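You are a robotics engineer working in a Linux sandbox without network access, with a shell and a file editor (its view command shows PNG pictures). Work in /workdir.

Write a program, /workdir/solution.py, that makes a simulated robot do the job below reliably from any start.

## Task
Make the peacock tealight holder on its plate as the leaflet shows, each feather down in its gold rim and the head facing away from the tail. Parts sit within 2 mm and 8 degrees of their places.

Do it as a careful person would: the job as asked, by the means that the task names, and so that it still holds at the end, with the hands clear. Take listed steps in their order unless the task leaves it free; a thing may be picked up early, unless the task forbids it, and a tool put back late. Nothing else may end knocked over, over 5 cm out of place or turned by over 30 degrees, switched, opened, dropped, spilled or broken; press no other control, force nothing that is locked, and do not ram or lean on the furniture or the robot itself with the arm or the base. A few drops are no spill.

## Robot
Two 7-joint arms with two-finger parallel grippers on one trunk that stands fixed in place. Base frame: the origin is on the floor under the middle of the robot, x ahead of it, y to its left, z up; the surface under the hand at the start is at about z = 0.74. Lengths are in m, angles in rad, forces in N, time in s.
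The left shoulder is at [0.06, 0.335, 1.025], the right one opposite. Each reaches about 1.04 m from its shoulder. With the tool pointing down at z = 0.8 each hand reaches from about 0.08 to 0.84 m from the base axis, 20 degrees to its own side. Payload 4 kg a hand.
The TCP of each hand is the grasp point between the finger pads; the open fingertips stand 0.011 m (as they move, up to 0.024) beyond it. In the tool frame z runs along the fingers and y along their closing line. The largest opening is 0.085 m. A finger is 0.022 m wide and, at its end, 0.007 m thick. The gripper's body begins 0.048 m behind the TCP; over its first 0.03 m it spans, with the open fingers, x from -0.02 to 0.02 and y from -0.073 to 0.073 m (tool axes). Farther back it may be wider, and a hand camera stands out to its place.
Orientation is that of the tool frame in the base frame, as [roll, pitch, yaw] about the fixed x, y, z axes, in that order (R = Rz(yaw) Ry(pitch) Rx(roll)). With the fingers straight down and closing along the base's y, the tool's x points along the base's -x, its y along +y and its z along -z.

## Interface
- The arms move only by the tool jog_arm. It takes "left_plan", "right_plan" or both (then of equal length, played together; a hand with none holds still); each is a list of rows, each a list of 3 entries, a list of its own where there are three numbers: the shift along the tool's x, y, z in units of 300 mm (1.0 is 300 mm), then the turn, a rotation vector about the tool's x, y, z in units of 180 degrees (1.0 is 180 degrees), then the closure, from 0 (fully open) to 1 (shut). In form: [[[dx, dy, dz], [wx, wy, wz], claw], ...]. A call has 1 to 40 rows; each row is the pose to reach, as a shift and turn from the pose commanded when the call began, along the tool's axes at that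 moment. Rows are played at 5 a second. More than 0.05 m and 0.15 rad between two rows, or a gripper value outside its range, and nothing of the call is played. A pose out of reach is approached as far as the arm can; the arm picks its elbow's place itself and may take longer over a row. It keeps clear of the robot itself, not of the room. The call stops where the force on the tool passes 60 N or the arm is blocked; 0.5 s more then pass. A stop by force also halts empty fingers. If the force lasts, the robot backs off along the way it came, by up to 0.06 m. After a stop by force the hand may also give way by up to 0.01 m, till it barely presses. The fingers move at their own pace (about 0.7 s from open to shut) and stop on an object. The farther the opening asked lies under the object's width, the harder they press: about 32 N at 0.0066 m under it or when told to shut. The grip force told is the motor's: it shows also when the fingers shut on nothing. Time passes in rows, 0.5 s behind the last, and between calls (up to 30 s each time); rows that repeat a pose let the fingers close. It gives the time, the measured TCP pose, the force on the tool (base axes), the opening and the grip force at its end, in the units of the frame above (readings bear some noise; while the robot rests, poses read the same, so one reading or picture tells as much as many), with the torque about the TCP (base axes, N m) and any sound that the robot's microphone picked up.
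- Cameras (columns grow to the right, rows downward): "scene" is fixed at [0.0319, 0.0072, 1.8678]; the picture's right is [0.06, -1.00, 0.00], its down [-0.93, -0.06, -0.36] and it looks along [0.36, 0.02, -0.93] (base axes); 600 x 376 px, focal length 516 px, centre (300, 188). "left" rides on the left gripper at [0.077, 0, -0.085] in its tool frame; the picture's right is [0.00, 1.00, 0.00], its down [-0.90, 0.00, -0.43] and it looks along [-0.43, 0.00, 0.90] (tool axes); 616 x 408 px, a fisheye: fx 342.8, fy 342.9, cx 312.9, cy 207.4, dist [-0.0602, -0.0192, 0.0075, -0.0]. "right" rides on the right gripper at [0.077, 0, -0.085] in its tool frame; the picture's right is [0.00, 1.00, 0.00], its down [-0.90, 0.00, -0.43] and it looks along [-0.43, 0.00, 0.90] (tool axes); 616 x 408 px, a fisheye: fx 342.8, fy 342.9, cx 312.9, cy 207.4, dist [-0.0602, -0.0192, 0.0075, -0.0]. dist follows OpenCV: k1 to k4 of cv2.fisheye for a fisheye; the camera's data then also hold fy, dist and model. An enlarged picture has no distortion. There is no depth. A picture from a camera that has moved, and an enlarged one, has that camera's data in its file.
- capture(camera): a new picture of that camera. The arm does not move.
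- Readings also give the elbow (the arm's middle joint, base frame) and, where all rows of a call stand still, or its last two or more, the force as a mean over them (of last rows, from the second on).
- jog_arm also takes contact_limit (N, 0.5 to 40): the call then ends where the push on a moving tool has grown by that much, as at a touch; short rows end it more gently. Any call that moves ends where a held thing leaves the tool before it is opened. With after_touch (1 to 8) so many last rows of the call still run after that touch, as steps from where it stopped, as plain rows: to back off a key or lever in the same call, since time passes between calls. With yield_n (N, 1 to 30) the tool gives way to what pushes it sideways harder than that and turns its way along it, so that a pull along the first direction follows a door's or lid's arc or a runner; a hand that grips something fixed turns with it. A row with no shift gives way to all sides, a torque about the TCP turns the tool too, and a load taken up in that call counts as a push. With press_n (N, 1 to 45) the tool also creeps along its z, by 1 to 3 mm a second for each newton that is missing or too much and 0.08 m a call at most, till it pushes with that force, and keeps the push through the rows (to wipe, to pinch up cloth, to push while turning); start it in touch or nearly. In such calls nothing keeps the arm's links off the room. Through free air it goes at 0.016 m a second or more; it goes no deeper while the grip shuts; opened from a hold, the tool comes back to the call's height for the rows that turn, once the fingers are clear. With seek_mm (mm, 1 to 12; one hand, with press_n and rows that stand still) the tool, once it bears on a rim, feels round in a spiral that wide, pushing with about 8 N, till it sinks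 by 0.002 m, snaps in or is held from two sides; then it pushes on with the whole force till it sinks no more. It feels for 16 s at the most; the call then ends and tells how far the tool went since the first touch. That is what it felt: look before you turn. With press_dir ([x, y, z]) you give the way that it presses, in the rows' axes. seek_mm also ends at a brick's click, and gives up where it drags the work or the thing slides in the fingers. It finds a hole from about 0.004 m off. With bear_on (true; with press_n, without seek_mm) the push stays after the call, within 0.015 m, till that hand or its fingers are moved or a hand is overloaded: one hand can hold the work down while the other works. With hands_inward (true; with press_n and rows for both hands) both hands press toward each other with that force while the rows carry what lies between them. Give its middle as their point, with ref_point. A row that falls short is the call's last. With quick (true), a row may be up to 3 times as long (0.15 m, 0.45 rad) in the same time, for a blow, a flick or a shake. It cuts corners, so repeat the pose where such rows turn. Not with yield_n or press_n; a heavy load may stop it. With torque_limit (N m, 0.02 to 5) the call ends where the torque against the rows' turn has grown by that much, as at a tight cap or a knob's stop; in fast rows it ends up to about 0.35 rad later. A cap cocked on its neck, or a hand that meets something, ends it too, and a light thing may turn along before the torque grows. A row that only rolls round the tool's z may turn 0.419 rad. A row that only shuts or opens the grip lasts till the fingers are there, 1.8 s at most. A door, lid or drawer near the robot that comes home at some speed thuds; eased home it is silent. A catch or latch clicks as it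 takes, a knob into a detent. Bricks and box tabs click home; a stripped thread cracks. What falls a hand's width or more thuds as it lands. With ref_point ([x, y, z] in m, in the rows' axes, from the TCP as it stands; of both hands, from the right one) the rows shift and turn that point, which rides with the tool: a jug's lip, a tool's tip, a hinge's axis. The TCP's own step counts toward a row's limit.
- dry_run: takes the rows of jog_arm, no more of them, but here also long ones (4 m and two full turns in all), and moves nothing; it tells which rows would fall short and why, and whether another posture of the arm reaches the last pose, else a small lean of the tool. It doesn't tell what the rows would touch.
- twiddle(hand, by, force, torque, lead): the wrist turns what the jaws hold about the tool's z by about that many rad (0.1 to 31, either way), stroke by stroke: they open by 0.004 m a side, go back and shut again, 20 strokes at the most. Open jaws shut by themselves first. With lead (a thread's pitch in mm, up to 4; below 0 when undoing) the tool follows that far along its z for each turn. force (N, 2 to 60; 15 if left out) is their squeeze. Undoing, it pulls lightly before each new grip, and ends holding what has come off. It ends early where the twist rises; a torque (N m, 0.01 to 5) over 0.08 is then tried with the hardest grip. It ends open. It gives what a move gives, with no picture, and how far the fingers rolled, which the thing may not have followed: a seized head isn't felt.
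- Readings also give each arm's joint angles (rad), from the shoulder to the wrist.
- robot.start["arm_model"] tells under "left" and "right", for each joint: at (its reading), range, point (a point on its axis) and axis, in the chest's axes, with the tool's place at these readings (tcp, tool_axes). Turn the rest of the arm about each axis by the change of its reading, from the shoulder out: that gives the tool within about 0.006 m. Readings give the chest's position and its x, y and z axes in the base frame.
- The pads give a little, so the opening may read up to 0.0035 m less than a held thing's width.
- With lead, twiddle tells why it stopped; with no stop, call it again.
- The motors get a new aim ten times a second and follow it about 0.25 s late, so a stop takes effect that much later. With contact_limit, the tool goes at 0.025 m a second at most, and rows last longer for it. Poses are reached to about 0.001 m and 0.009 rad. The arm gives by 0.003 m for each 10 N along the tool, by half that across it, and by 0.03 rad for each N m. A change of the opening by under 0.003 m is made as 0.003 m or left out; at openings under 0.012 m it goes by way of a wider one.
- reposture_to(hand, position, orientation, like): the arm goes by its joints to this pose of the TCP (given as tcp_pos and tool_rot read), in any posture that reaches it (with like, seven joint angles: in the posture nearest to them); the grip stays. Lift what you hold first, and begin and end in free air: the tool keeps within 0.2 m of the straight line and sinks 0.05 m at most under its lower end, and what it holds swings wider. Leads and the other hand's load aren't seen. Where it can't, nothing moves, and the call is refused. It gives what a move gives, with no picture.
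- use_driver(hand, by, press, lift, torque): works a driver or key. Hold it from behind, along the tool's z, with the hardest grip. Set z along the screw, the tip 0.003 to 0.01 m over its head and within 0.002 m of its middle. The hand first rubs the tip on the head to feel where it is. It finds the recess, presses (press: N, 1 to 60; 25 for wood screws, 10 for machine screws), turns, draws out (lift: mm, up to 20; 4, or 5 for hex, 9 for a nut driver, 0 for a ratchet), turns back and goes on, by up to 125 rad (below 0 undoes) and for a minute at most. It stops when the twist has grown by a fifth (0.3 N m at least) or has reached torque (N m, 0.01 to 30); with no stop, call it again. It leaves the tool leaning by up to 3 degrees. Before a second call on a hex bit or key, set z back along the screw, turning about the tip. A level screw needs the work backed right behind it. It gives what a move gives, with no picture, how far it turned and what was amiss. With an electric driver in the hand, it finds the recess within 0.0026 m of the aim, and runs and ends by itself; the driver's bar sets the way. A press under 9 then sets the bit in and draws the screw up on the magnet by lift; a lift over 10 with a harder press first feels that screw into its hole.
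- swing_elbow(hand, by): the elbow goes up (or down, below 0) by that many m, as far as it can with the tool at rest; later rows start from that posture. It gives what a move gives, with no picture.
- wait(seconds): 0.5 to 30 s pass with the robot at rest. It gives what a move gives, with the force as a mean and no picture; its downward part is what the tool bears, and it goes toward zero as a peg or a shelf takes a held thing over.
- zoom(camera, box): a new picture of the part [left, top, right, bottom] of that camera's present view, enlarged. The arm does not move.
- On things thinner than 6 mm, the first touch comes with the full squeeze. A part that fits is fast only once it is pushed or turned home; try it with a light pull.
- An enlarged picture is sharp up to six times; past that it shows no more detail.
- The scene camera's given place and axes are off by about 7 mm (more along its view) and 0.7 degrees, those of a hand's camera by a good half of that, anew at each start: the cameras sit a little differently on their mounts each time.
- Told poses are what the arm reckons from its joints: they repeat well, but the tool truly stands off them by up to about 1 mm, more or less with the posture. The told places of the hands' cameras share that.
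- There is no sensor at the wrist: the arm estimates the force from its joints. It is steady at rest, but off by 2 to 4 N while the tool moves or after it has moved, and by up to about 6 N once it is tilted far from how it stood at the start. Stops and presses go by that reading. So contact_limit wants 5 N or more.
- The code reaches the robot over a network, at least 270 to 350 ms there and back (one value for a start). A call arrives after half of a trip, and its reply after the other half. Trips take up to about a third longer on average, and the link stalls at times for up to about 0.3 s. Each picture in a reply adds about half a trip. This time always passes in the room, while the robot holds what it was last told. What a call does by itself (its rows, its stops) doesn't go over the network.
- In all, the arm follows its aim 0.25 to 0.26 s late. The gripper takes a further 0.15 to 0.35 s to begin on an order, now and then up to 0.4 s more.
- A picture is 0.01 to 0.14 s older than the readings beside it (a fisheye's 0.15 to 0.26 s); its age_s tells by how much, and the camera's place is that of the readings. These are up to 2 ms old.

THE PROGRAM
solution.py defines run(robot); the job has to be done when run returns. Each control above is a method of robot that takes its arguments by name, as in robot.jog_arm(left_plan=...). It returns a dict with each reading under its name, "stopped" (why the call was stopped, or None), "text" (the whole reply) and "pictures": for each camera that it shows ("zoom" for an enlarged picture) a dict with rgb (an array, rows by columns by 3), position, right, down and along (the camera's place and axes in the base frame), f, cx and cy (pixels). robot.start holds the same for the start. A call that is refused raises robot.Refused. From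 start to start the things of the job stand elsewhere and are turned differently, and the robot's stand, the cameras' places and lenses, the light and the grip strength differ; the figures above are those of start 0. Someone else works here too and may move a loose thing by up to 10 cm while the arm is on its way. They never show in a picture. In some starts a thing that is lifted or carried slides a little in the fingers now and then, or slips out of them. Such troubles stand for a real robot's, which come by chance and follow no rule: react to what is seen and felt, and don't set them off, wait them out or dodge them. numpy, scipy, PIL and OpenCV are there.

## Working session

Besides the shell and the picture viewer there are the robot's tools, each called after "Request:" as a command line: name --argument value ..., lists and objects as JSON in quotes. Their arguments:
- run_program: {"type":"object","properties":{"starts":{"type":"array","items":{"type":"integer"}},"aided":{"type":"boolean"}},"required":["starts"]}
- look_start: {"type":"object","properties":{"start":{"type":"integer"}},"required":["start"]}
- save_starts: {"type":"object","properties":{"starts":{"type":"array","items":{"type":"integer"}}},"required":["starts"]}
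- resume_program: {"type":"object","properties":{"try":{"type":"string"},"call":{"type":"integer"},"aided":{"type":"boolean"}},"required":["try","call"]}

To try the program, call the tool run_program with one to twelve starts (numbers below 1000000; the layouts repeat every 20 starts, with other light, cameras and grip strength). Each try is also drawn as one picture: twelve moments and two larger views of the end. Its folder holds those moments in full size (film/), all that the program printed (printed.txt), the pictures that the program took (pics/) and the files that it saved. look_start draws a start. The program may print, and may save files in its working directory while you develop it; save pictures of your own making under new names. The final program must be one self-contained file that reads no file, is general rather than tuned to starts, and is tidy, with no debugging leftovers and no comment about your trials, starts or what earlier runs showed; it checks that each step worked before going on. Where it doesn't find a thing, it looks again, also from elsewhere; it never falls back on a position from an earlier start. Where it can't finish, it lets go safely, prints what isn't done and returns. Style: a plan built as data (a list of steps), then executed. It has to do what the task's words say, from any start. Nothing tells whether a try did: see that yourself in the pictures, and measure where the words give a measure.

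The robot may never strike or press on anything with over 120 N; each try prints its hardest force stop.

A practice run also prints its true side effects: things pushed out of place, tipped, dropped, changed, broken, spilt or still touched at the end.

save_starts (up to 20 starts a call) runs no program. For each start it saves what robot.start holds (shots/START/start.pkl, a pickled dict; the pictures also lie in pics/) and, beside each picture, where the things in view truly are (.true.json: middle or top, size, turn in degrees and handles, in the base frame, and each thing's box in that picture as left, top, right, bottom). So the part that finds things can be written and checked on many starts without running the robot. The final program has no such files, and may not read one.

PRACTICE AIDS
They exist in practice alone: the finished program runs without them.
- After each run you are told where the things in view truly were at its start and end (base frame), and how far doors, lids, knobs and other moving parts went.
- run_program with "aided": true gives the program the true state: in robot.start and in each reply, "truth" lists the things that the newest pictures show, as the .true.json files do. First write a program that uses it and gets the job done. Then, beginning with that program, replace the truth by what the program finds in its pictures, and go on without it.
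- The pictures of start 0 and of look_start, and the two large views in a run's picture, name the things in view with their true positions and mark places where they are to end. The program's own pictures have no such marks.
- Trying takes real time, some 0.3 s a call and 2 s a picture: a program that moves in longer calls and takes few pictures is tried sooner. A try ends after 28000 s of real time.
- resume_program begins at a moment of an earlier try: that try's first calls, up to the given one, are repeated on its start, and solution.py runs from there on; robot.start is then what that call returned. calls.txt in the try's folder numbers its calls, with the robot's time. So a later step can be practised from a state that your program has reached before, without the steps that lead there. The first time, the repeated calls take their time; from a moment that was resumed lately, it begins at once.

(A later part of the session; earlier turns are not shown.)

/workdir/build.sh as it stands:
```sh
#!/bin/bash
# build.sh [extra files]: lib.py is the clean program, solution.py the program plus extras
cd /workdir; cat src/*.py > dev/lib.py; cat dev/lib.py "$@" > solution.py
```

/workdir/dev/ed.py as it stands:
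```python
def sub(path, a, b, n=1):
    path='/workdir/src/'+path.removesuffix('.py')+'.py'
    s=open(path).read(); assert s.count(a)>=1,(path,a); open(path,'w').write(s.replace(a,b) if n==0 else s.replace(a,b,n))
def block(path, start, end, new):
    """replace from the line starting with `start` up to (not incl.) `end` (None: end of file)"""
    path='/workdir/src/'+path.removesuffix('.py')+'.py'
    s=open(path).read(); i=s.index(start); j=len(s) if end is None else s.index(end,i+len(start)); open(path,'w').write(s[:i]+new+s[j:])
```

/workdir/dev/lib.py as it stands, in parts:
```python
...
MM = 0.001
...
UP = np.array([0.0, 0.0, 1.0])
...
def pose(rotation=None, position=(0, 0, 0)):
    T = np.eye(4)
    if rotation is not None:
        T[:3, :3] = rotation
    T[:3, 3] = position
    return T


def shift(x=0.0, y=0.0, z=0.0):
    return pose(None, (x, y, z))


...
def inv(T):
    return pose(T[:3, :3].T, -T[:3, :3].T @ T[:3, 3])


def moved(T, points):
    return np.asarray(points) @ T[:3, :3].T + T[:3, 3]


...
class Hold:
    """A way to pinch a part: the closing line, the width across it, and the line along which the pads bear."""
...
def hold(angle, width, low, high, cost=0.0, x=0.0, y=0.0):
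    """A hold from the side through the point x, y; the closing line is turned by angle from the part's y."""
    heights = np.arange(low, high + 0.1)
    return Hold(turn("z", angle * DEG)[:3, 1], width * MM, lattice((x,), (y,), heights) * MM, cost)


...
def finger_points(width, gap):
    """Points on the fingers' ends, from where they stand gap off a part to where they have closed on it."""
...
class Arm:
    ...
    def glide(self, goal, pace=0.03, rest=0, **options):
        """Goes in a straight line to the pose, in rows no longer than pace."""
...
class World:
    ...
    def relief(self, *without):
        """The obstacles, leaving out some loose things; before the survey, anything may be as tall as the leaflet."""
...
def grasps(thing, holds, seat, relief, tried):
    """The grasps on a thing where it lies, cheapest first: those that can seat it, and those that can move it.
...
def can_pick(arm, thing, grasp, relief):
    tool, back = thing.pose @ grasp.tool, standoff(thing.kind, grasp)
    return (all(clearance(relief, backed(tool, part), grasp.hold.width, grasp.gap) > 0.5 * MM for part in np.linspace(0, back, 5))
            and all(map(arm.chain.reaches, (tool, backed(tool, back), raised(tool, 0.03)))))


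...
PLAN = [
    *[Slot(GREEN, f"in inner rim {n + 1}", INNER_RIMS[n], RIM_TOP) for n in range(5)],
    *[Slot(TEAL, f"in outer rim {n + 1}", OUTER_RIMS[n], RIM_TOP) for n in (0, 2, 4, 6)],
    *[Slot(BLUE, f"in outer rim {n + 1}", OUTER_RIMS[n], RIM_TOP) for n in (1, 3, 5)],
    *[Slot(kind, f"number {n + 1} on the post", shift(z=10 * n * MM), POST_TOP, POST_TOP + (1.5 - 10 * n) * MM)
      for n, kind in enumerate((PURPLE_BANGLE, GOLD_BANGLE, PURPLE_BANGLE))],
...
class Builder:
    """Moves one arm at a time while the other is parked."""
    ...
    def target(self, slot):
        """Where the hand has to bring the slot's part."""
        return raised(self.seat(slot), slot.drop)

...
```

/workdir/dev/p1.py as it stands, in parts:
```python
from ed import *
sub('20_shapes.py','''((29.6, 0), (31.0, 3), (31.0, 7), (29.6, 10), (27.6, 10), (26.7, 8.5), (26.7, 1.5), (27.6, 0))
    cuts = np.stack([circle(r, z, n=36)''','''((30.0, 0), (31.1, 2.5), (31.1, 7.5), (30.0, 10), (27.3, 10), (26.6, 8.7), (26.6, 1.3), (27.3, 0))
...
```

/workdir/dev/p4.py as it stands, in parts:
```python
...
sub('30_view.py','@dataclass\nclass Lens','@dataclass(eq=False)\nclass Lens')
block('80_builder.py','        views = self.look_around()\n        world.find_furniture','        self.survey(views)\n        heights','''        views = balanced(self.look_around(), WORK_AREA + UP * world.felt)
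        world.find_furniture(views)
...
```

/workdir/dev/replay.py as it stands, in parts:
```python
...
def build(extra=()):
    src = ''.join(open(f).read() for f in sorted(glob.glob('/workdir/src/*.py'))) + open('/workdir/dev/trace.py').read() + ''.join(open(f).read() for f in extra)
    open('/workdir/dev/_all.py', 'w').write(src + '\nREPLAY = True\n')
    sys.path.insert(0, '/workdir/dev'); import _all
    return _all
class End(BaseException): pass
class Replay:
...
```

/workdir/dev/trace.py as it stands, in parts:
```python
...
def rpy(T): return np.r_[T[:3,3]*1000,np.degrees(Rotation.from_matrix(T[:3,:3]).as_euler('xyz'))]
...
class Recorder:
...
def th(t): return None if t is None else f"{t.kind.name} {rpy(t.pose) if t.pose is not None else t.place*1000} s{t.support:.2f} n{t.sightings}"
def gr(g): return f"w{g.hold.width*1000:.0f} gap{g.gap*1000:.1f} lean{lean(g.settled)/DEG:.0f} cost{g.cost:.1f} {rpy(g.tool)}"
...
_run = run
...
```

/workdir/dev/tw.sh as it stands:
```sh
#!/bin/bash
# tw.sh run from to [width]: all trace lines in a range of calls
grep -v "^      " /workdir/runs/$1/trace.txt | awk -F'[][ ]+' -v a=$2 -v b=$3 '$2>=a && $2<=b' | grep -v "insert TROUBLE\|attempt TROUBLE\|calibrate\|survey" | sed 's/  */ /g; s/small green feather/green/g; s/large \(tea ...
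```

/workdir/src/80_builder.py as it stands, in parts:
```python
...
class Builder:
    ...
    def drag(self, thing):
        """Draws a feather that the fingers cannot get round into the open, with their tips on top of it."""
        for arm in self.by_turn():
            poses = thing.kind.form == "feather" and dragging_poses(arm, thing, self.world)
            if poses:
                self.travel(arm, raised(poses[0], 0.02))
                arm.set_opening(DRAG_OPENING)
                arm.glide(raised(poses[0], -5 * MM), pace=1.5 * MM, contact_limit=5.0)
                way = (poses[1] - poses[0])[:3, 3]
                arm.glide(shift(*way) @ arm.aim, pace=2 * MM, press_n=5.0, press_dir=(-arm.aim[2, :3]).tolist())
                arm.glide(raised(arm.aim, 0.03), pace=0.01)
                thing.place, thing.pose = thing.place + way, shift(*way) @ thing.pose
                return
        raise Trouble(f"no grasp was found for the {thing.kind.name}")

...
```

```bash
cd /workdir; cat src/50_world.py src/65_examine.py
```

```text
# ---------------------------------------------------------------- what is on the table

MAT_HALF = np.array([0.150, 0.350])
LEAFLET_HALF, LEAFLET_LENGTH, LEAFLET_LEAN = 0.21, 0.305, 30 * DEG
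LEAFLET = Solid(moved(turn("y", LEAFLET_LEAN), lattice((0,), (-LEAFLET_HALF, LEAFLET_HALF), (0.004, LEAFLET_LENGTH))))
FELT = Solid(lattice(*[(3 * MM - half, half - 3 * MM) for half in MAT_HALF], (0,)))
AREA = (np.array([0.0, -1.0]), np.array([1.15, 0.9]))
WORK_AREA = lattice((0.33, 0.56), (-0.32, 0.22), (0,))
WALL_BEYOND_MAT, TABLE_BEFORE_MAT = 0.28, 0.045
PLATE_COLOURS = ("gold", "white")       # those of the plate's fittings, in the shade and in the glare


@dataclass(eq=False)
class Thing:
    """A loose thing; its pose is known once it has been looked at closely."""
    kind: Kind
    place: np.ndarray
    pose: np.ndarray = None
    distance: float = 0.0       # from how near it has been seen
    sightings: int = 1
    support: float = 0.8        # how well its pose fitted the pictures
    failures: int = 0


def rectangle(x0, x1, y0, y1):
    return lattice((x0, x1), (y0, y1), (0,))


def match(overhead, evidence, patches, yaws):
    """The level pose at which weighted patches best match the evidence, and the score out of 1."""
    half = int(max(np.linalg.norm(points[:, :2], axis=1).max() for points, _ in patches) / overhead.cell) + 1
    padded = np.pad(evidence * overhead.seen, half).astype(np.float32)
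    best = (-1.0, None)
    for yaw in yaws:
        template = np.zeros((2 * half + 1,) * 2, np.float32)
        for points, weight in patches:
            corners = moved(turn("z", yaw), points)[:, :2] / overhead.cell + half
            cv2.fillConvexPoly(template, cv2.convexHull(np.round(corners * 16).astype(np.int32)), weight, shift=4)
        _, score, _, at = cv2.minMaxLoc(cv2.matchTemplate(padded, template / np.abs(template).sum(), cv2.TM_CCORR))
        if score > best[0]:
            best = (score, pose(None, overhead.place(at)) @ turn("z", yaw))
    return best[1], best[0]


def recognise(view, colour, contour, level):
    """The loose thing that a patch of colour may be, or None."""
    hull = cv2.convexHull(contour)
    middle, sides, _ = cv2.minAreaRect((view.on_level(hull[:, 0], level)[:, :2] / MM).astype(np.float32))
    short, long = np.sort(sides) + view.cell / MM
    inside = cv2.fillConvexPoly(np.zeros(view.raw.shape[:2], np.uint8), hull, 1) > 0
    own = inside & (view.map(colour) > 0.5)
    filled, light = own.sum() / inside.sum(), np.percentile(view.tone[2][own], 30)
    if colour == "gold":
        kind = None if long < 36 or long > 90 or short < 18 else CUP if filled > 0.6 else GOLD_BANGLE
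    elif colour == "white":
        kind = TEALIGHT if 28 < long < 50 and short > 18 and filled > 0.7 else None
    elif colour == "purple":
        kind = PURPLE_BANGLE if long > 35 else None
    elif colour == "wood":
        kind = STAND if 18 < long < 38 and short > 14 and filled > 0.7 and light > -0.9 else None
    elif colour == "blue" and (long > 48 or light < -1.5):
        kind = HEAD if 18 < long < 130 else None
    else:
        kind = {"green": GREEN, "teal": TEAL, "blue": BLUE}[colour] if 12 < long < 80 and short > 7 else None
    place = np.r_[np.array(middle) * MM, level]
    return kind and Thing(kind, place, distance=span(place - view.eye))


class Relief:
    """The height of whatever stands on each spot of the table."""
    CELL = 1 * MM

    def __init__(self, table, bodies):
        heights = np.full(np.round((AREA[1] - AREA[0]) / self.CELL).astype(int)[::-1], table, np.float32)
        for body in sorted(bodies, key=lambda body: body[:, 2].max()):
            corners = np.round((body[:, :2] - AREA[0]) / self.CELL * 16).astype(np.int32)
            cv2.fillConvexPoly(heights, cv2.convexHull(corners), float(body[:, 2].max()), shift=4)
        self.layers = {0: heights}

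    def gap(self, points, margin):
        """How far the lowest of the points (last but one axis) stays above the things within a margin of it."""
        cells = round(margin / self.CELL)
        if cells not in self.layers:
            self.layers[cells] = cv2.dilate(self.layers[0], np.ones((2 * cells + 1,) * 2))
        return (points[..., 2] - sample(self.layers[cells], (points[..., :2] - AREA[0]) / self.CELL)).min(-1)


class World:
    """What the cameras have found so far."""

    def __init__(self):
        self.table = TABLE_GUESS
        self.plate = self.mat = self.leaflet = None
        self.things = []
        self.seated = {}        # slot -> pose in the plate's frame

    @property
    def felt(self):
        return self.table + MAT_THICKNESS

    def on_plate(self, point):
        outline = cv2.convexHull(PLATE_OUTLINE[:, :2].astype(np.float32))
        return cv2.pointPolygonTest(outline, moved(inv(self.plate), point)[:2].tolist(), False) > 0

    def forget(self, thing):
        self.things = [other for other in self.things if other is not thing]

    def add(self, thing):
        """Notes an examined thing in place of the earlier sightings of it."""
        body = cv2.convexHull(self.body_of(thing)[:, :2].astype(np.float32))
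        self.things = [other for other in self.things if other.kind.colour != thing.kind.colour
                       or cv2.pointPolygonTest(body, other.place[:2].tolist(), True) < -8 * MM] + [thing]

    def ground(self, point):
        """The height of the table, mat or plate under a point."""
        if self.on_plate(point):
            return self.plate[2, 3]
        return self.felt if (np.abs(moved(inv(self.mat), point)[:2]) < MAT_HALF + 5 * MM).all() else self.table

    def body_of(self, thing):
        if thing.pose is not None:
            return moved(thing.pose, thing.kind.body)
        return thing.place * (1, 1, 0) + circle(thing.kind.radius,
                                                self.ground(thing.place) + np.ptp(thing.kind.body[:, 2]) + 2 * MM)

    def seated_bodies(self, but=None):
        return [moved(self.plate @ T, slot.kind.body) for slot, T in self.seated.items() if slot is not but]

    def leaflet_body(self):
        foot = rectangle(-0.004, 0.19, -LEAFLET_HALF - 0.004, LEAFLET_HALF + 0.004)
        top = LEAFLET.points[LEAFLET.points[:, 2] > 0.1] * (1, 1.03, 1.03)
        return moved(self.leaflet, np.vstack([foot, top]))

    def relief(self, *without):
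        """The obstacles, leaving out some loose things; before the survey, anything may be as tall as the leaflet."""
        if self.plate is None:
            return Relief(self.table + LEAFLET_LENGTH * np.cos(LEAFLET_LEAN), [])
        bodies = [moved(self.mat, rectangle(*(np.outer(MAT_HALF + 1 * MM, (-1, 1)).ravel()))), moved(self.plate, PLATE_OUTLINE)]
        bodies += [moved(self.plate, body) for body in PLATE_FITTINGS] + self.seated_bodies()
        bodies += [self.body_of(thing) for thing in self.things if not any(
            thing is other or thing.pose is None and span((thing.place - other.place)[:2]) < 0.7 * other.kind.radius
            for other in without)]
        bodies += [moved(self.mat, rectangle(-1, 1, -1.5, -MAT_HALF[1] - WALL_BEYOND_MAT) + UP)]
        if self.leaflet is not None:
            side = LEAFLET_HALF + 3 * MM
            for rise in np.arange(0.01, LEAFLET_LENGTH * np.cos(LEAFLET_LEAN) + 0.02, 0.01):
                strip = rectangle((rise - 0.01) * np.tan(LEAFLET_LEAN) - 6 * MM, 0.2, -side, side)
                bodies.append(moved(self.leaflet, strip + UP * rise))
        return Relief(self.table, bodies)

    def blind(self, view):
        """The pixels in which the table cannot be seen."""
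        if self.leaflet is None:
            return view.gripper()
        return view.gripper() | view.cover([self.leaflet_body()], 2)

    def fixtures(self, view, colour, but=None):
        """The pixels where that colour belongs to the plate or to what is already seated on it."""
        bodies = [moved(self.plate @ T, slot.kind.body) for slot, T in self.seated.items()
                  if slot is not but and (slot.kind.colour == colour or colour in PLATE_COLOURS)]
        if colour in PLATE_COLOURS:
            bodies += [moved(self.plate, body) for body in PLATE_FITTINGS]
        if colour == "wood":
            felt = view.cover([moved(self.mat, FELT.points * (0.97, 0.985, 1))])
            return ~felt | view.cover([moved(self.plate, PLATE_OUTLINE * 1.05)])
        return view.cover(bodies, 2.0 * MM / view.cell + 1)

    def find_plate(self, views):
        """Finds the plate roughly, by its red outline; says whether it did."""
        overhead = Overhead(views, self.blind, *AREA, self.felt + PLATE_THICKNESS, 4 * MM)
        evidence = overhead.map("red") - np.maximum(overhead.map("felt"), overhead.map("wood"))
        plate, score = match(overhead, evidence, [(PLATE_OUTLINE * 1.2, -1.0), (PLATE_OUTLINE, 1.0)], np.arange(0, 360, 4) * DEG)
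        if score > 0.35:
            self.plate = plate
        return score > 0.35

    def find_furniture(self, views):
        """Finds the mat and the leaflet."""
        overhead = Overhead(views, View.gripper, *AREA, self.felt, 3 * MM)
        wood, (x, y) = overhead.map("wood"), MAT_HALF
        patches = [(rectangle(-x - 0.03, x + 0.03, -y - 0.03, y + 0.03), -1.0), (rectangle(-x, x, -y, y), 1.0),
                   (rectangle(0.03 - x, x - 0.03, 0.03 - y, y - 0.03), 0.1)]
        mat, score = match(overhead, 1 - 2 * wood, patches, np.arange(-45, 46, 1.5) * DEG)
        if score < 0.4:
            raise Trouble("the mat was not found")
        self.mat = align(FELT, "felt", views, mat, 8 * MM, SLIDING, View.gripper).pose

        on_mat = (np.abs(moved(inv(self.mat), overhead.points)[..., :2]) < MAT_HALF + 3 * MM).all(-1)
        near = np.linalg.norm(overhead.points - self.mat[:3, 3], axis=2) < 0.5
        evidence = ((1 - wood) * ramp(overhead.tone[2], -0.3, 0.4) - wood) * (near & ~on_mat)
        y = LEAFLET_HALF
        patches = [(rectangle(-0.025, 0.05, -y - 0.06, y + 0.06), -1.0), (rectangle(0, 0.05, -y, y), 1.0)]
        leaflet, score = match(overhead, evidence, patches, heading(self.mat[:3, 0]) + np.arange(-45, 46, 1.5) * DEG)
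        if score < 0.45:
            raise Trouble("the leaflet was not found")
        self.leaflet = align(LEAFLET, "paper", views, raised(leaflet, -MAT_THICKNESS), 20 * MM, SLIDING, View.gripper).pose

    def sightings(self, view, colour, but=None):
        """The things of a colour that a view shows whole, each with its contour."""
        blind, found = self.blind(view), []
        edge = cv2.dilate(blind.astype(np.uint8), disc(2)) > 0
        for contour in view.blobs(colour, ~blind & ~self.fixtures(view, colour, but)):
            if not view.contains(contour).all() or sample(edge, contour).mean() > 0.15:
                continue
            rough = view.on_level(contour.mean(0), self.felt)
            if (np.abs(moved(inv(self.mat), rough)[:2]) < MAT_HALF + 0.24).all():
                thing = recognise(view, colour, contour, self.ground(rough) + 7 * MM)
                found += [(thing, contour)] if thing else []
        return found

    def same(self, view, old, new, contour):
        """Whether a new sighting is of a thing that is already known."""
        slack = 0.015 * new.distance + 3 * MM
        if old.pose is None:
            return span((new.place - old.place)[:2]) < 0.6 * max(old.kind.radius, new.kind.radius) + slack
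        outline = cv2.convexHull(view.project(self.body_of(old)).astype(np.float32))
        return cv2.pointPolygonTest(outline, contour.mean(0).tolist(), True) > -slack * view.f / new.distance

    def notice(self, view):
        """Brings the list of loose things up to date with a view."""
        blind = cv2.dilate(self.blind(view).astype(np.uint8), disc(0.02 / view.cell)) > 0
        missed = []
        for thing in self.things:
            rim = view.project(thing.place + circle(thing.kind.radius + 0.015, n=8))
            if span(thing.place - view.eye) < 0.32 and view.contains(rim).all() and not sample(blind, rim).any():
                spot = view.cover([self.body_of(thing)])
                faint = np.maximum(view.map(thing.kind.colour), view.map("white"))[spot].mean() < 0.15      # glare is white
                if faint or thing.kind is STAND and thing.sightings < 2:
                    missed.append(thing)
        for colour in ("green", "teal", "blue", "purple", "gold", "white", "wood"):
            for new, contour in self.sightings(view, colour):
                twins = [old for old in self.things if old.kind.colour == colour and self.same(view, old, new, contour)]
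                if not twins:
                    self.things.append(new)
                    continue
                old = min(twins, key=lambda old: span(new.place - old.place))
                old.sightings += 1
                missed = [thing for thing in missed if thing is not old]
                if old.pose is None and new.distance < old.distance:
                    old.kind, old.place, old.distance = new.kind, new.place, new.distance
        self.things = [thing for thing in self.things if thing not in missed]


# ---------------------------------------------------------------- parts seen from close by

CONVINCING, CERTAIN = 0.45, 0.6     # the support from which a fit is believed, and from which it overrules what was expected


def turned_over(kind, T):
    return T @ shift(z=2 * kind.middle[2]) @ turn("x", np.pi)


def hidden_by(world, kind, T, but=None):
    """Gives the mask, for any view, of the fingers and of the things on the plate that are tall enough to hide the part."""
    heights = moved(T, kind.body)[:, 2]
    level = heights.min() + 4 * MM if kind.is_ring else heights.max() - 4 * MM
    bodies = [moved(world.plate, POST)] + world.seated_bodies(but)
    return lambda view: view.gripper() | view.cover([body for body in bodies if body[:, 2].max() > level])


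def fit_part(world, kind, views, start, reach, but=None, **options):
    """Aligns what can be seen of a part's outline."""
    model, colour = kind.outline
    blind = hidden_by(world, kind, start, but)
    if kind.form == "feather" and world.on_plate(start[:3, 3]):
        model = Sunk(model, world.plate[2, 3] + RIM_TOP + 1.5 * MM)
    elif colour == "any" and world.on_plate(start[:3, 3]):
        model, colour = kind.shape, kind.colour     # among the plate's many edges only its colour tells it
    fit = align(model, colour, views, start, reach, blind=blind, **options)
    if (colour == "shine" or kind.is_ring) and fit.support < CERTAIN:     # tilted, a rim is dull and a wall in the shade
        colours = [kind.colour] * (colour == "shine") + ["any"] * (angle_between(start[:3, 2], UP) > 15 * DEG)
        fit = best_of([fit] + [align(kind.shape, colour, views, start, reach, blind=blind, **options) for colour in colours])
    if kind is HEAD and len(views) > 1:     # from above, its back looks much like its breast
        starts = [fit.pose @ turn("z", angle * DEG) for angle in (120, 180, 240)]
        fit = best_of([fit] + [align(model, colour, views, T, reach, blind=blind, **options) for T in starts])
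    return fit


def fit_seated(world, slot, views, seat):
    """The best fit of a slot's part in its seat, or stuck anywhere on the way down to it."""
    kind, heights = slot.kind, np.arange(0, slot.entry - slot.seat[2, 3] + 2 * MM, 4 * MM)
    level = fit_part(world, kind, views, seat, 3 * MM, slot, give=SLIDING)
    free = best_of(fit_part(world, kind, views, raised(seat, height), 4 * MM, slot) for height in heights)
    if kind.face and max(level.support, free.support) > CONVINCING:
        return best_of(align(kind.face, "any", views, fit.pose, 1 * MM, blind=hidden_by(world, kind, seat, slot))
                       for fit in (level, free))
    return level if free.support < level.support + 0.15 else free


def identify(world, views, thing):
    """The part of the thing's colour that both views show near its place, or None."""
    colour, patches = thing.kind.colour, []
    for view in views:
        contours = view.blobs(colour, ~world.blind(view) & ~world.fixtures(view, colour))
        contours = [c for c in contours if cv2.contourArea(cv2.convexHull(c)) * view.cell ** 2 > 120 * MM ** 2]
        aim = view.project(thing.place).tolist()
        patches.append(sorted(contours, key=lambda c: -cv2.pointPolygonTest(cv2.convexHull(c), aim, True))[:2])
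    for contours in product(*patches):
        fits = [(kind, fit_part(world, kind, views, T, 3 * MM)) for kind in PARTS if kind.colour == colour
                for misfit, T in poses_within(kind, views, contours)[:4] if misfit < 1.6 * MM]
        fits = [(kind, fit) for kind, fit in fits if fit.support > CONVINCING and rests(world, kind, fit.pose)]
        if fits:
            kind, fit = max(fits, key=lambda pair: pair[1].support)
            return Thing(kind, moved(fit.pose, kind.middle), fit.pose, support=fit.support)
    return None


def single_out(world, views, thing):
    """A part on the plate whose colour the plate's own gold and its glare have too, or None."""
    kind = thing.kind
    likeness = [np.maximum(view.map(kind.colour), view.map("wood") * (kind is CUP)) for view in views]
    evidence = [np.where(alike > 0.5, ~world.fixtures(view, kind.colour), -1) * ~world.blind(view)
                for view, alike in zip(views, likeness)]
    near = np.r_[thing.place[:2], world.plate[2, 3] + POST_TOP]
    fit = best_of(fit_part(world, kind, views, T, 4 * MM) for T in poses_covering(kind, views, evidence, near)[:5])
    bodies = [moved(fit.pose, piece) for piece in kind.shape.pieces]
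    unexplained = np.concatenate([layer[view.cover(bodies)] for view, layer in zip(views, evidence)])
    if fit.support > CERTAIN and unexplained.mean() > 0.1 and rests(world, kind, fit.pose):
        return Thing(kind, moved(fit.pose, kind.middle), fit.pose, support=fit.support)
    return None


def rests(world, kind, T):
    """Whether a pose has the part at a height where it could lie."""
    return -6 * MM < moved(T, kind.body)[:, 2].min() - world.table < 0.08


def face_up(thing, views):
    """The pose with the feather's gem on its z side, or None if no view shows a face."""
    kind, votes = thing.kind, []
    for view, (sign, T) in product(views, ((1, thing.pose), (-1, turned_over(kind, thing.pose)))):
        gem = moved(T, circle(1.5 * MM, 2 * kind.middle[2], n=12))
        facing = unit(view.eye - gem.mean(0)) @ T[:3, 2]
        if facing > 0.3:
            votes.append(sign * facing * (0.6 - sample(view.map(kind.colour), view.project(gem)).mean()))
    if abs(sum(votes)) < 0.1:
        return None
    return thing.pose if sum(votes) > 0 else turned_over(kind, thing.pose)


def levelled(world, thing, views):
    """The thing's pose, set exactly on the ground if it is nearly so, or if each view by itself fits that clearly better."""
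    kind, T = thing.kind, thing.pose
    tilt, ground = angle_between(T[:3, 2], UP), world.ground(T[:3, 3])
    level = pose(upright(T)[:3, :3], (*thing.place[:2], ground + kind.middle[2])) @ shift(*-kind.middle)
    if tilt < 4 * DEG and abs(T[2, 3] - ground) < 2 * MM:
        return level
    if kind.form == "feather" and tilt < 30 * DEG and not world.on_plate(thing.place):
        fits = [fit_part(world, kind, [view], level, 3 * MM, give=SLIDING) for view in views]
        if np.mean([fit.support for fit in fits]) > thing.support + 0.12:
            return best_of(fits).pose
    return T


def measure_load(load, view, sunk_to=0.0, search=False):
    """Fits a held part, in the tool frame, near where it was taken; its height and tilt there count as known."""
    kind = load.kind
    squeeze = np.diag([1, min(view.opening / load.grasp.hold.width, 1), 1, 1])
    shape = kind.outline[0] if kind.outline[1] == "any" else kind.shape
    model = Sunk(Squeezed(shape, inv(load.taken) @ squeeze @ load.taken), sunk_to)
    starts = [view.tool @ load.taken]
    z = starts[0][:3, 2]
    x = unit(np.cross(view.tool[:3, 1], z))
    give = (0.003, 0.001, 1e-5, 1e-4, 1e-4, {"feather": 0.2, "head": 0.02, "round": 1e-4}[kind.form])

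    def fit(colour, start, reach):
        return align(model, colour, [view], start, reach, give, View.gripper, axes=np.c_[x, np.cross(z, x), z])

    if search:
        starts.append(fit(kind.colour if kind.form == "round" else "shade", starts[0], 3 * MM).pose)
    best = best_of(fit("any", start, 1.2 * MM) for start in starts)
    return Fit(inv(view.tool) @ best.pose, best.support)
```

```bash
cd /workdir/dev; grep -n "drag" ../runs/047_start305/trace.txt | head -20; ./tw.sh 047_start305 0 200 170 | head -70
```

```text
32:[  68    201] drag small green feather [ 319.4 -179.4  747.1  -90.3   24.2  102.7] s0.96 n1 
99:[ 200    425] drag small green feather [ 319.3 -179.2  746.9  -89.4   24.6  102.5] s0.99 n2 
104:[ 211    452] drag small green feather [ 318.8 -179.6  747.5  -89.1   24.8   91.2] s1.00 n1 
110:[ 222    475] drag small green feather [ 318.2 -178.9  747.1  -87.3   25.2   91. ] s0.99 n1 
115:[ 233    497] drag small green feather [ 318.2 -179.   747.2  -87.7   24.9   91. ] s1.00 n1 
121:[ 244    519] drag small green feather [ 317.9 -178.8  746.9  -87.5   24.8   90.9] s1.00 n1 
126:[ 255    541] drag small green feather [ 317.1 -178.   746.7  -87.5   24.6   90.5] s1.00 n1 
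132:[ 266    562] drag small green feather [ 316.5 -176.5  746.7  -87.9   24.5   89.9] s1.00 n1 
137:[ 277    584] drag small green feather [ 316.4 -176.6  747.3  -88.    25.2   90. ] s1.00 n1 
143:[ 288    607] drag small green feather [ 316.4 -176.5  747.1  -87.9   24.8   89.9] s1.00 n1 
148:[ 299    628] drag small green feather [ 316.  -176.2  747.1  -87.7   24.9   89.9] s1.00 n1 
154:[ 310    651] drag small green feather [ 323.7 -169.7  747.2  -87.6   24.9   90.9] s1.00 n1 
159:[ 321    672] drag small green feather [ 316.7 -174.   747.5  -90.8   24.4   93.7] s0.97 n1 
165:[ 332    694] drag small green feather [ 316.1 -174.1  747.4  -88.8   24.8   93.3] s1.00 n1 
[ 56 175] ex right peacock head [ 517.6 -387.5 751.3 -0. 0. -116.6] s0.76 n1 mid [ 516.2 -390.3 791.8] TRUE peacock head [ 515. -391. 791.] yaw-27 tilt0 
[ 63 187] ex right green [ 337. -197.1 747.1 -90.3 24.2 102.7] s0.96 n1 mid [ 330.5 -195.1 745.6] TRUE small green [370. -90. 757.] yaw-132 tilt0 
[ 63 187] topple False green [ 337. -197.1 747.1 -90.3 24.2 102.7] s0.96 n1 
[ 63 187] choose_grasp none 
[ 66 196] STOPPED jog_arm stopped in row 15 (right hand): the force on the tool changed by as much as was asked; the commanded pose now lies on the row's line, as far alo
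[ 68 201] drag green [ 319.4 -179.4 747.1 -90.3 24.2 102.7] s0.96 n1 
[ 68 201] attempt ==== green in inner rim 1 False 
[ 74 208] ex right green [367.6 -92.6 751.3 -0. 0. 47.7] s0.99 n1 mid [370.1 -89.9 756.7] TRUE small green [370. -90. 757.] yaw-132 tilt0 
[ 74 208] choose_grasp right seat w16 gap3.5 lean0 cost-1.8 [ 0. 0. 28.7 180. 0. 0. ] tool [367.6 -92.6 780. 180. 0. 47.7] 
[ 81 226] ml s1.00 d[0.3 0.2] yaw-1.4 mid [ 4.1 0.2 22.8] TRUE small green [ 2.9 -1. 23.2] yaw-182 tilt1 
[ 82 228] pick opening 14.7 F 31.6 load [ -0.4 0.2 28.7 -180. 0. 1.4] 
[ 86 235] ml s1.00 d[-0.1 0. ] yaw0.0 mid [ 4. 0.3 22.8] TRUE small green [ 3.2 -0.4 22.7] yaw-181 tilt1 
[ 86 235] tp True s0.94/197 d[ 1.5 1.6 -0. 0. 0. 0.1] 
[ 88 237] ml s1.00 d[-0. 0.] yaw-0.0 mid [ 4. 0.3 22.8] TRUE small green [ 3.4 -1.5 23.1] yaw-181 tilt1 
[ 88 237] tp True s1.00/153 d[ 0.1 0.1 -0. 0. 0. 0. ] 
[ 90 239] ml s0.98 d[0. 0.] yaw-0.1 mid [ 4.1 0.3 22.8] TRUE small green [ 3.8 -1. 23.3] yaw-182 tilt1 
[ 90 239] tp True s0.99/154 d[-0.2 -0.4 -0. 0. 0. 0. ] 
[ 92 241] ml s0.93 d[0. 0.] yaw-0.1 mid [ 4.1 0.3 22.8] TRUE small green [ 4.3 -0.6 22.6] yaw-182 tilt1 
[ 92 241] tp True s1.00/154 d[-0. -0.1 -0. 0. 0. 0. ] 
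[ 92 241] line_up True off [-0. -0.2 5.6 0.4 -0.1 0.1] aim-tcp [-0.3 -0.2 -0.2] 
[ 93 243] insert True off [-0.3 0. -0.1 0.4 -0.1 0.1] 
[ 100 253] tp True s1.00/349 d[ 0. 0.2 -1. 0. -0. -0. ] | s1.00/259 d[ 0.2 -0.2 -1.1 0. 0. 0. ] GAP 0.4 
[ 100 253] inspect green in inner rim 1: True [-0.5 0.1 -0.1 -0.1 0.5 0.2] 1.00 0.78 0.80 0.86 0.88 0.88 TRUE small green [3.7 0.7 5.7] yaw-180 tilt0 
[ 100 253] attempt ==== green in inner rim 1 True 
[ 105 261] ex right green [532.7 75.5 751.3 0. -0. 138.8] s1.00 n1 mid [529.9 77.9 756. ] TRUE small green [529. 78. 757.] yaw-41 tilt0 
[ 105 261] choose_grasp right seat w16 gap3.5 lean0 cost-1.8 [ 0. 0. 28.7 180. 0. 0. ] tool [ 532.7 75.5 780. -180. -0. 138.8] 
[ 112 273] ml s0.98 d[ 0.2 -0. ] yaw-0.2 mid [ 3.4 -0. 22.9] TRUE small green [ 3.4 -0.2 23.3] yaw-180 tilt0 
[ 113 275] pick opening 14.7 F 32.5 load [ 0.3 -0. 28.8 -180. 0. 0.2] 
[ 117 280] ml s1.00 d[-0.2 -0. ] yaw0.3 mid [ 3.2 -0. 22.9] TRUE small green [ 3.6 -0.6 23. ] yaw-179 tilt0 
[ 117 280] tp True s0.80/299 d[-0.1 -0. -0. 0. 0. 0. ] 
[ 119 282] ml s0.86 d[-0. 0.1] yaw1.4 mid [ 3.3 0.1 22.9] TRUE small green [ 4. -0.8 23.1] yaw-179 tilt0 
[ 119 282] tp True s0.88/223 d[ 0.3 -0.3 -0. 0. 0. -0. ] 
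[ 119 282] line_up True off [ 0.1 -0.4 6.1 0.1 0. 1.3] aim-tcp [-0.1 0.1 -0.1] 
[ 120 284] insert True off [-0.2 -0.8 0.3 0.1 0. 1.3] 
[ 127 293] tp True s1.00/394 d[-0.3 -0.1 -1. -0. 0. -0. ] | s1.00/329 d[ 0.1 0.3 -1.2 0. 0. 0. ] GAP 0.6 
[ 127 293] inspect green in inner rim 2: True [-0.5 -0.4 -0. -0. 0.4 0.4] 1.00 0.93 0.90 0.90 0.96 0.96 TRUE small green [ 3.4 -0.4 5.7] yaw-179 tilt0 
[ 127 293] attempt ==== green in inner rim 2 True 
[ 132 300] ex right green [339.4 72.9 743.1 -29.1 -13.5 68.2] s0.92 n1 mid [337.6 76.2 749. ] TRUE large teal f [367. -11. 757.] yaw-175 tilt0 
[ 132 300] choose_grasp right seat w16 gap2.0 lean20 cost12.9 [ 5.7 -1. 30.2 180. -20. 170. ] tool [ 326.3 77.4 770.6 -154.9 0.1 -129.8] 
[ 139 312] ml s1.00 d[0.2 0.3] yaw1.1 mid [-6. 1. 24.] TRUE large teal f [ 42. -73.1 49.5] yaw-45 tilt0 
[ 140 315] pick opening 14.7 F 31.5 load [ 6. -1.4 30.5 -180. -20. 168.9] 
[ 144 328] ml s1.00 d[-0.1 0. ] yaw0.5 mid [-6.1 1. 24. ] TRUE small green [-20.7 41. 48.4] yaw-26 tilt0 
[ 144 328] tp True s0.98/241 d[ 0.8 0.3 -0. 0. 0. 0. ] 
[ 146 330] ml s1.00 d[-0. 0.] yaw0.5 mid [-6. 1. 24.] TRUE small green [-13.6 41. 28.2] yaw-26 tilt0 
[ 146 330] tp True s1.00/205 d[-0.2 0.1 -0. 0. 0. -0. ] 
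[ 148 332] ml s1.00 d[ 0. -0.1] yaw0.6 mid [-6. 0.9 24. ] TRUE small green [-12.6 42.2 28.5] yaw-25 tilt0 
[ 148 332] tp True s0.95/203 d[-0.2 0.1 -0. 0. 0. -0. ] 
[ 150 334] ml s0.96 d[-0. 0.] yaw0.8 mid [-6. 1. 24.] TRUE small green [-13.3 41.3 27. ] yaw-26 tilt0 
[ 150 334] tp True s0.85/208 d[ 0.3 0.1 -0. 0. 0. -0. ] 
[ 150 334] line_up True off [-0.3 0.4 5.2 0.2 0.5 0.4] aim-tcp [0. 0.2 0.1] 
[ 151 336] insert True off [ 0.5 0.2 -0.2 0.2 0.5 0.5] 
[ 159 348] tp True s1.00/403 d[ 0.2 -0.2 -0.9 -0. -0. 0.1] | s1.00/316 d[-0. -0.3 -0.5 0. -0. 0.1] GAP 0.5 
[ 159 348] inspect green in inner rim 3: True [-0.3 0.2 -0.2 0.3 -0.6 0.3] 1.00 0.92 0.92 0.92 0.95 0.95 TRUE small green [17.4 38.5 5.7] yaw143 tilt0 
[ 159 348] attempt ==== green in inner rim 3 True 
[ 164 353] ex right green [533.2 163.5 751.3 0. 0. 79.1] s0.99 n1 mid [533.9 167.2 756.8] TRUE large blue f [628. 201. 757.] yaw119 tilt0 
[ 164 353] choose_grasp right seat w16 gap3.5 lean0 cost-1.8 [ 0. 0. 28.7 180. 0. 0. ] tool [ 533.2 163.5 780. -180. 0. 79.1] 
[ 171 368] ml s0.73 d[0.1 0.1] yaw-1.0 mid [ 3.8 0.1 22.7] TRUE large blue f [55.1 85.6 23. ] yaw40 tilt0 
[ 172 370] pick opening 14.7 F 33.2 load [ -0.1 0.1 28.6 180. 0. 1. ] 
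[ 175 381] ml s1.00 d[-0.3 0.1] yaw-0.8 mid [ 3.5 0.2 22.7] TRUE small green [ 52.9 -58.6 50.8] yaw104 tilt0 
[ 175 381] tp True s0.80/285 d[-0.7 -0.3 -0. -0. 0. -0. ] 
[ 177 384] ml s0.95 d[-0.2 0. ] yaw-1.4 mid [ 3.6 0.2 22.7] TRUE small green [ 52.1 -59.1 29. ] yaw103 tilt0 
[ 177 384] tp True s0.95/223 d[-0.1 -0.1 -0. -0. 0. 0. ] 
[ 177 384] line_up True off [ 0.1 -0.1 6.3 0.2 0.2 -0.7] aim-tcp [-0.3 0.1 -0. ] 
[ 178 386] insert True off [ 0.2 -0.4 0.8 0.1 0.2 -0.7] 
[ 185 396] tp True s1.00/363 d[ 0.4 -0. -0.7 0. 0. -0. ] | s1.00/316 d[ 0.6 0.3 -1. 0. -0. -0. ] GAP 0.4 
[ 185 396] inspect green in inner rim 4: True [-0.3 -0.3 -0.1 0.2 0.7 -0.1] 1.00 0.93 0.92 0.92 0.96 0.96 TRUE small green [50.8 60.2 5.7] yaw105 tilt0 
[ 185 396] attempt ==== green in inner rim 4 True 
[ 190 404] ex right green [ 337. -196.9 746.9 -89.4 24.6 102.5] s0.99 n1 mid [ 330.5 -194.8 745.4] TRUE purple silk [ 341. -324. 754.] yaw34 tilt17 
[ 195 409] ex right None 
[ 195 409] topple False green [ 337. -196.9 746.9 -89.4 24.6 102.5] s0.99 n2 
```

```bash
cd /workdir/dev; cat > t_shallow.py <<'E'
from replay import *
A = build()
import pickle
got = []
orig = A.Builder.drag
def drag(self, thing):
    got.append((self, thing)); raise End('drag')
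A.Builder.drag = drag
try: A._run(A.Recorder(Replay('047_start305')))
except End as e: print('end', e)
b, t = got[0]
print(A.th(t), 'felt', b.world.felt, 'table', b.world.table, 'top', A.moved(t.pose, t.kind.body)[:,2].max())
print('in mat frame', A.moved(A.inv(b.world.mat), t.place)*1000, A.MAT_HALF)
np=A.np; MM=A.MM
slot = A.PLAN[0]
for extra in (0,1,2,3):
    holds=[]
    for way in (np.array([-0.45, side * 0.89, 0]) for side in (1, -1)):
        line = (way * np.arange(-8, 8+extra)[:, None] + A.UP * 6) * MM
        holds.append(A.Hold(A.UP, 12.5 * MM, line, 2.0, fussy=0.5))
    s, m = A.grasps(t, tuple(holds), b.target(slot), b.world.relief(t), [])
    print(extra, len(s), len(m))
    for g in m[:4]:
        T = t.pose@g.tool
        tip = A.moved(T, A.finger_points(g.hold.width, 0))[:,2].min()
        print('   ', A.gr(g), A.rpy(T), 'tip', tip*1000, [A.can_pick(a, t, g, b.world.relief(t)) for a in b.arms])
E
python t_shallow.py 2>&1 | tail -30
```

```text
end drag
small green feather [ 337.  -197.1  747.1  -90.3   24.2  102.7] s0.96 n1 felt 0.7512639049125316 table 0.7402639049125316 top 0.755132167736851
in mat frame [-162.4  -69.9   -5.7] [0.1 0.3]
0 0 0
1 0 0
2 0 16
    w12 gap3.5 lean90 cost32.5 [-13.4 -26.6   6.   90.    0.  153.2] [ 331.3 -199.7  776.9 -179.7    2.6  -77.2] tip 752.1237412309742 [True, True]
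    w12 gap3.5 lean90 cost32.5 [-13.4 -26.6   6.  -90.    0.  -26.8] [ 331.3 -199.7  776.9  179.7   -2.6  102.8] tip 752.1237412309742 [True, True]
    w12 gap2.0 lean90 cost35.5 [-13.4 -26.6   6.   90.    0.  153.2] [ 331.3 -199.7  776.9 -179.7    2.6  -77.2] tip 752.1237412309742 [True, True]
    w12 gap2.0 lean90 cost35.5 [-13.4 -26.6   6.  -90.    0.  -26.8] [ 331.3 -199.7  776.9  179.7   -2.6  102.8] tip 752.1237412309742 [True, True]
3 0 28
    w12 gap3.5 lean90 cost31.5 [-13.7 -27.    6.   90.    0.  153.2] [ 331.3 -199.8  777.4 -179.7    2.6  -77.2] tip 752.6218719862793 [True, True]
    w12 gap3.5 lean90 cost31.5 [-13.7 -27.    6.  -90.    0.  -26.8] [ 331.3 -199.8  777.4  179.7   -2.6  102.8] tip 752.6218719862793 [True, True]
    w12 gap2.0 lean90 cost34.5 [-13.7 -27.    6.   90.    0.  153.2] [ 331.3 -199.8  777.4 -179.7    2.6  -77.2] tip 752.6218719862793 [True, True]
    w12 gap2.0 lean90 cost34.5 [-13.7 -27.    6.  -90.    0.  -26.8] [ 331.3 -199.8  777.4  179.7   -2.6  102.8] tip 752.6218719862793 [True, True]
```

```bash
cd /workdir/dev; cat k4.py; python k4.py 047_start305 right 62 69; python k4.py 047_start305 right 196 201; python k4.py 047_start305 right 229 234; ./tw.sh 047_start305 320 420 170 | grep -v "ml \|tp "
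```

```text
import sys,pickle,numpy as np
D=pickle.load(open(f'/workdir/runs/{sys.argv[1]}/log.pkl','rb')); s=sys.argv[2]
for i in range(int(sys.argv[3])-1,int(sys.argv[4])):
    n,k,r=D['log'][i]
    if isinstance(r,str): print(i+1,n,'REFUSED'); continue
    if s+'_tcp_pos' not in r: print(i+1,n); continue
    print(i+1,n[:4],r['time'],np.round(np.array(r[s+'_tcp_pos'])*1000,1),np.round(np.degrees(r[s+'_tool_rot'])),'F',r[s+'_wrist_force'],'o',r[s+'_gripper_width'],r[s+'_gripper_force'],{a:b for a,b in k.items() if a in('press_n','contact_limit')},(r['stopped'] or '')[:40])
62 repo 186.6 [ 298.1 -201.9  841.5] [-180.   -0. -167.] F [1.9, -1.1, 0.5] o 0.0853 0.0 {} 
63 zoom
64 repo 189.8 [ 328.8 -194.8  799.4] [-180.    0.  178.] F [0.7, -0.5, 0.6] o 0.0853 0.1 {} 
65 jog_ 192.0 [ 328.7 -195.   799.6] [-180.    0.  178.] F [0.6, -0.5, 0.5] o 0.004 0.1 {} 
66 jog_ 195.9 [ 329.4 -194.6  779.5] [-180.    0.  178.] F [0.8, -0.2, 3.1] o 0.004 0.0 {'contact_limit': 5.0} stopped in row 15 (right hand): the forc
67 jog_ 199.3 [ 311.2 -177.8  773.3] [-180.    0.  178.] F [1.1, 1.3, 1.6] o 0.004 0.1 {'press_n': 5.0} 
68 jog_ 201.0 [ 311.5 -177.   803.5] [-180.    0.  178.] F [0.2, 0.5, -0.6] o 0.004 0.2 {} 
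69 repo 203.2 [358.1 -41.8 857.7] [-180.    0.  178.] F [0.4, -1.5, 2.0] o 0.004 0.0 {} 
196 repo 413.1 [ 329.9 -195.   799.1] [-180.    0. -110.] F [2.4, -0.2, 1.8] o 0.0853 0.1 {} 
197 jog_ 415.5 [ 330.3 -194.7  799.4] [-180.    0. -110.] F [2.5, -0.5, 1.6] o 0.004 0.1 {} 
198 jog_ 419.5 [ 329.7 -195.2  779.6] [-180.    0. -110.] F [1.5, -0.1, 1.8] o 0.0045 0.1 {'contact_limit': 5.0} stopped in row 16 (right hand): the forc
199 jog_ 422.9 [ 312.  -178.2  777.7] [-180.    0. -110.] F [2.3, -1.8, 0.5] o 0.0045 0.1 {'press_n': 5.0} 
200 jog_ 424.6 [ 312.6 -177.6  808.2] [-180.    0. -110.] F [0.9, -0.7, -0.6] o 0.0045 0.1 {} 
201 repo 432.0 [ 332.  -222.9  844.8] [180.   0.  10.] F [1.1, 0.4, 0.1] o 0.0045 0.2 {} 
229 repo 485.3 [ 328.5 -193.1  800.1] [180.   0.  10.] F [1.1, 0.4, 1.5] o 0.0848 0.0 {} 
230 jog_ 487.5 [ 328.4 -192.9  800.3] [180.   0.  10.] F [1.0, 0.3, 1.7] o 0.0035 0.1 {} 
231 jog_ 491.6 [ 328.8 -192.9  779.7] [180.   0.  10.] F [2.7, 1.6, 2.8] o 0.0035 0.1 {'contact_limit': 5.0} stopped in row 17 (right hand): the forc
232 jog_ 495.1 [ 310.8 -175.3  769.8] [180.  -0.  10.] F [1.6, -0.2, -0.4] o 0.0035 0.2 {'press_n': 5.0} 
233 jog_ 496.7 [ 311.  -175.4  799.4] [180.  -0.  10.] F [0.7, 0.7, 0.3] o 0.0035 0.1 {} 
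234 repo 498.4 [ 330.8 -220.   846.5] [-180.   -0.   10.] F [1.3, 0.3, -1.0] o 0.0035 0.0 {} 
[ 321 672] drag green [ 316.7 -174. 747.5 -90.8 24.4 93.7] s0.97 n1 
[ 321 672] attempt ==== green in inner rim 5 False 
[ 327 679] ex right green [ 333.7 -191.7 747.4 -88.8 24.8 93.3] s1.00 n1 mid [ 327.7 -188.7 745.9] TRUE purple silk [ 341. -324. 754.] yaw34 tilt17 
[ 327 679] topple False green [ 333.7 -191.7 747.4 -88.8 24.8 93.3] s1.00 n1 
[ 327 679] choose_grasp none 
[ 330 689] STOPPED jog_arm stopped in row 16 (right hand): the force on the tool changed by as much as was asked; the commanded pose now lies on the row's line, as far al
[ 332 694] drag green [ 316.1 -174.1 747.4 -88.8 24.8 93.3] s1.00 n1 
[ 332 694] attempt ==== green in inner rim 5 False 
[ 338 700] ex right green [ 333.8 -191.5 747.8 -89.6 24.7 93.2] s0.99 n1 mid [ 327.7 -188.5 746.3] TRUE purple silk [ 341. -324. 754.] yaw34 tilt17 
[ 338 700] choose_grasp left move w12 gap2.0 lean90 cost42.7 [-11.4 -22.5 11.5 102. 0. 153.2] tool [ 322.6 -193. 773.1 -168.4 2.1 -87. ] 
[ 347 729] pick opening 11.5 F 26.9 load [-11.2 -22.9 6. 90. 0. 153.2] 
[ 347 729] route left 4 legs 
[ 356 746] lay_down green [510.3 59.3 761.7] s0.80 n2 
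[ 356 746] attempt ==== green in inner rim 5 False 
[ 365 761] ex left green [513.5 59.6 758. -90.2 24.8 157.7] s0.97 n1 mid [508.2 55.4 756.4] TRUE large teal f [583. 55. 757.] yaw123 tilt0 
[ 370 776] topple True green [512. 64.8 756.4] s0.97 n1 
[ 370 776] attempt ==== green in inner rim 5 False 
[ 376 783] ex left green [ 516.4 66.9 751.3 -0. -0. -177.1] s1.00 n1 mid [512.7 66.7 756.4] TRUE large teal f [583. 55. 757.] yaw123 tilt0 
[ 376 783] choose_grasp left seat w16 gap3.5 lean0 cost-1.8 [ 0. 0. 28.7 180. 0. 0. ] tool [ 516.4 66.9 780. 180. -0. -177.1] 
[ 384 796] pick opening 14.7 F 32.8 load [ -0.3 -0.1 28.3 -180. 0. 0.5] 
[ 388 804] line_up True off [ 0.2 -0.2 5.6 0.1 -0.4 0. ] aim-tcp [-0.1 0.2 -0.5] 
[ 389 806] insert True off [ 0. -0.1 -0.6 0.2 -0.4 0. ] 
[ 396 815] inspect green in inner rim 5: True [-0.4 -0.5 -0. 0. 0.7 0.3] 1.00 0.93 0.92 0.93 0.96 0.96 TRUE small green [89.5 58.4 5.7] yaw67 tilt0 
[ 396 815] attempt ==== green in inner rim 5 True 
[ 401 821] ex left teal [579.3 59.3 751.3 -0. -0. -57.5] s0.94 n1 mid [582.3 54.5 756.5] TRUE large teal f [583. 55. 757.] yaw123 tilt0 
[ 401 821] choose_grasp right seat w24 gap3.5 lean0 cost-1.8 [ 0. 0. 28.4 180. 0. 180. ] tool [ 579.3 59.3 779.7 -180. 0. 122.5] 
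[ 411 842] pick opening 22.0 F 27.7 load [ -0.1 -0. 28.7 180. 0. 179.4] 
[ 417 857] line_up True off [ 0.3 0.3 5.1 -0.2 -0.1 0.2] aim-tcp [ 0.3 -0.1 0.5] 
[ 418 859] insert True off [ 0. -0.1 0.6 -0.2 -0.1 0.2] 
```

```bash
cd /workdir/dev; cat > e.py <<'E'
from ed import *
sub('20_shapes.py', '''    for way in (np.array([-0.45, side * 0.89, 0]) for side in (1, -1)):
        line = (way * np.arange(-radius, radius)[:, None] + UP * 6) * MM
        holds.append(Hold(UP, 12.5 * MM, line, 2.0, fussy=0.5))
''', '''    for side, (beyond, cost) in product((1, -1), ((0, 2.0), (2, 14.0))):    # by its faces; at a pinch, by their very edge
        line = np.arange(-radius, radius + beyond)[:, None] * (-0.45, side * 0.89, 0) + UP * 6
        holds.append(Hold(UP, 12.5 * MM, line * MM, cost, fussy=0.5))
''')
sub('80_builder.py', '''                way = (poses[1] - poses[0])[:3, 3]
                arm.glide(shift(*way) @ arm.aim, pace=2 * MM, press_n=5.0, press_dir=(-arm.aim[2, :3]).tolist())
''', '''                way, push = (poses[1] - poses[0])[:3, 3], 5.0 + min(thing.failures // 2, 3)
                arm.glide(shift(*way) @ arm.aim, pace=2 * MM, press_n=push, press_dir=(-arm.aim[2, :3]).tolist())
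''')
E
PYTHONPATH=$PYTHONPATH:. python e.py; cd ..; ./build.sh dev/trace.py; python -c "import solution"
```

```text
(no output)
```

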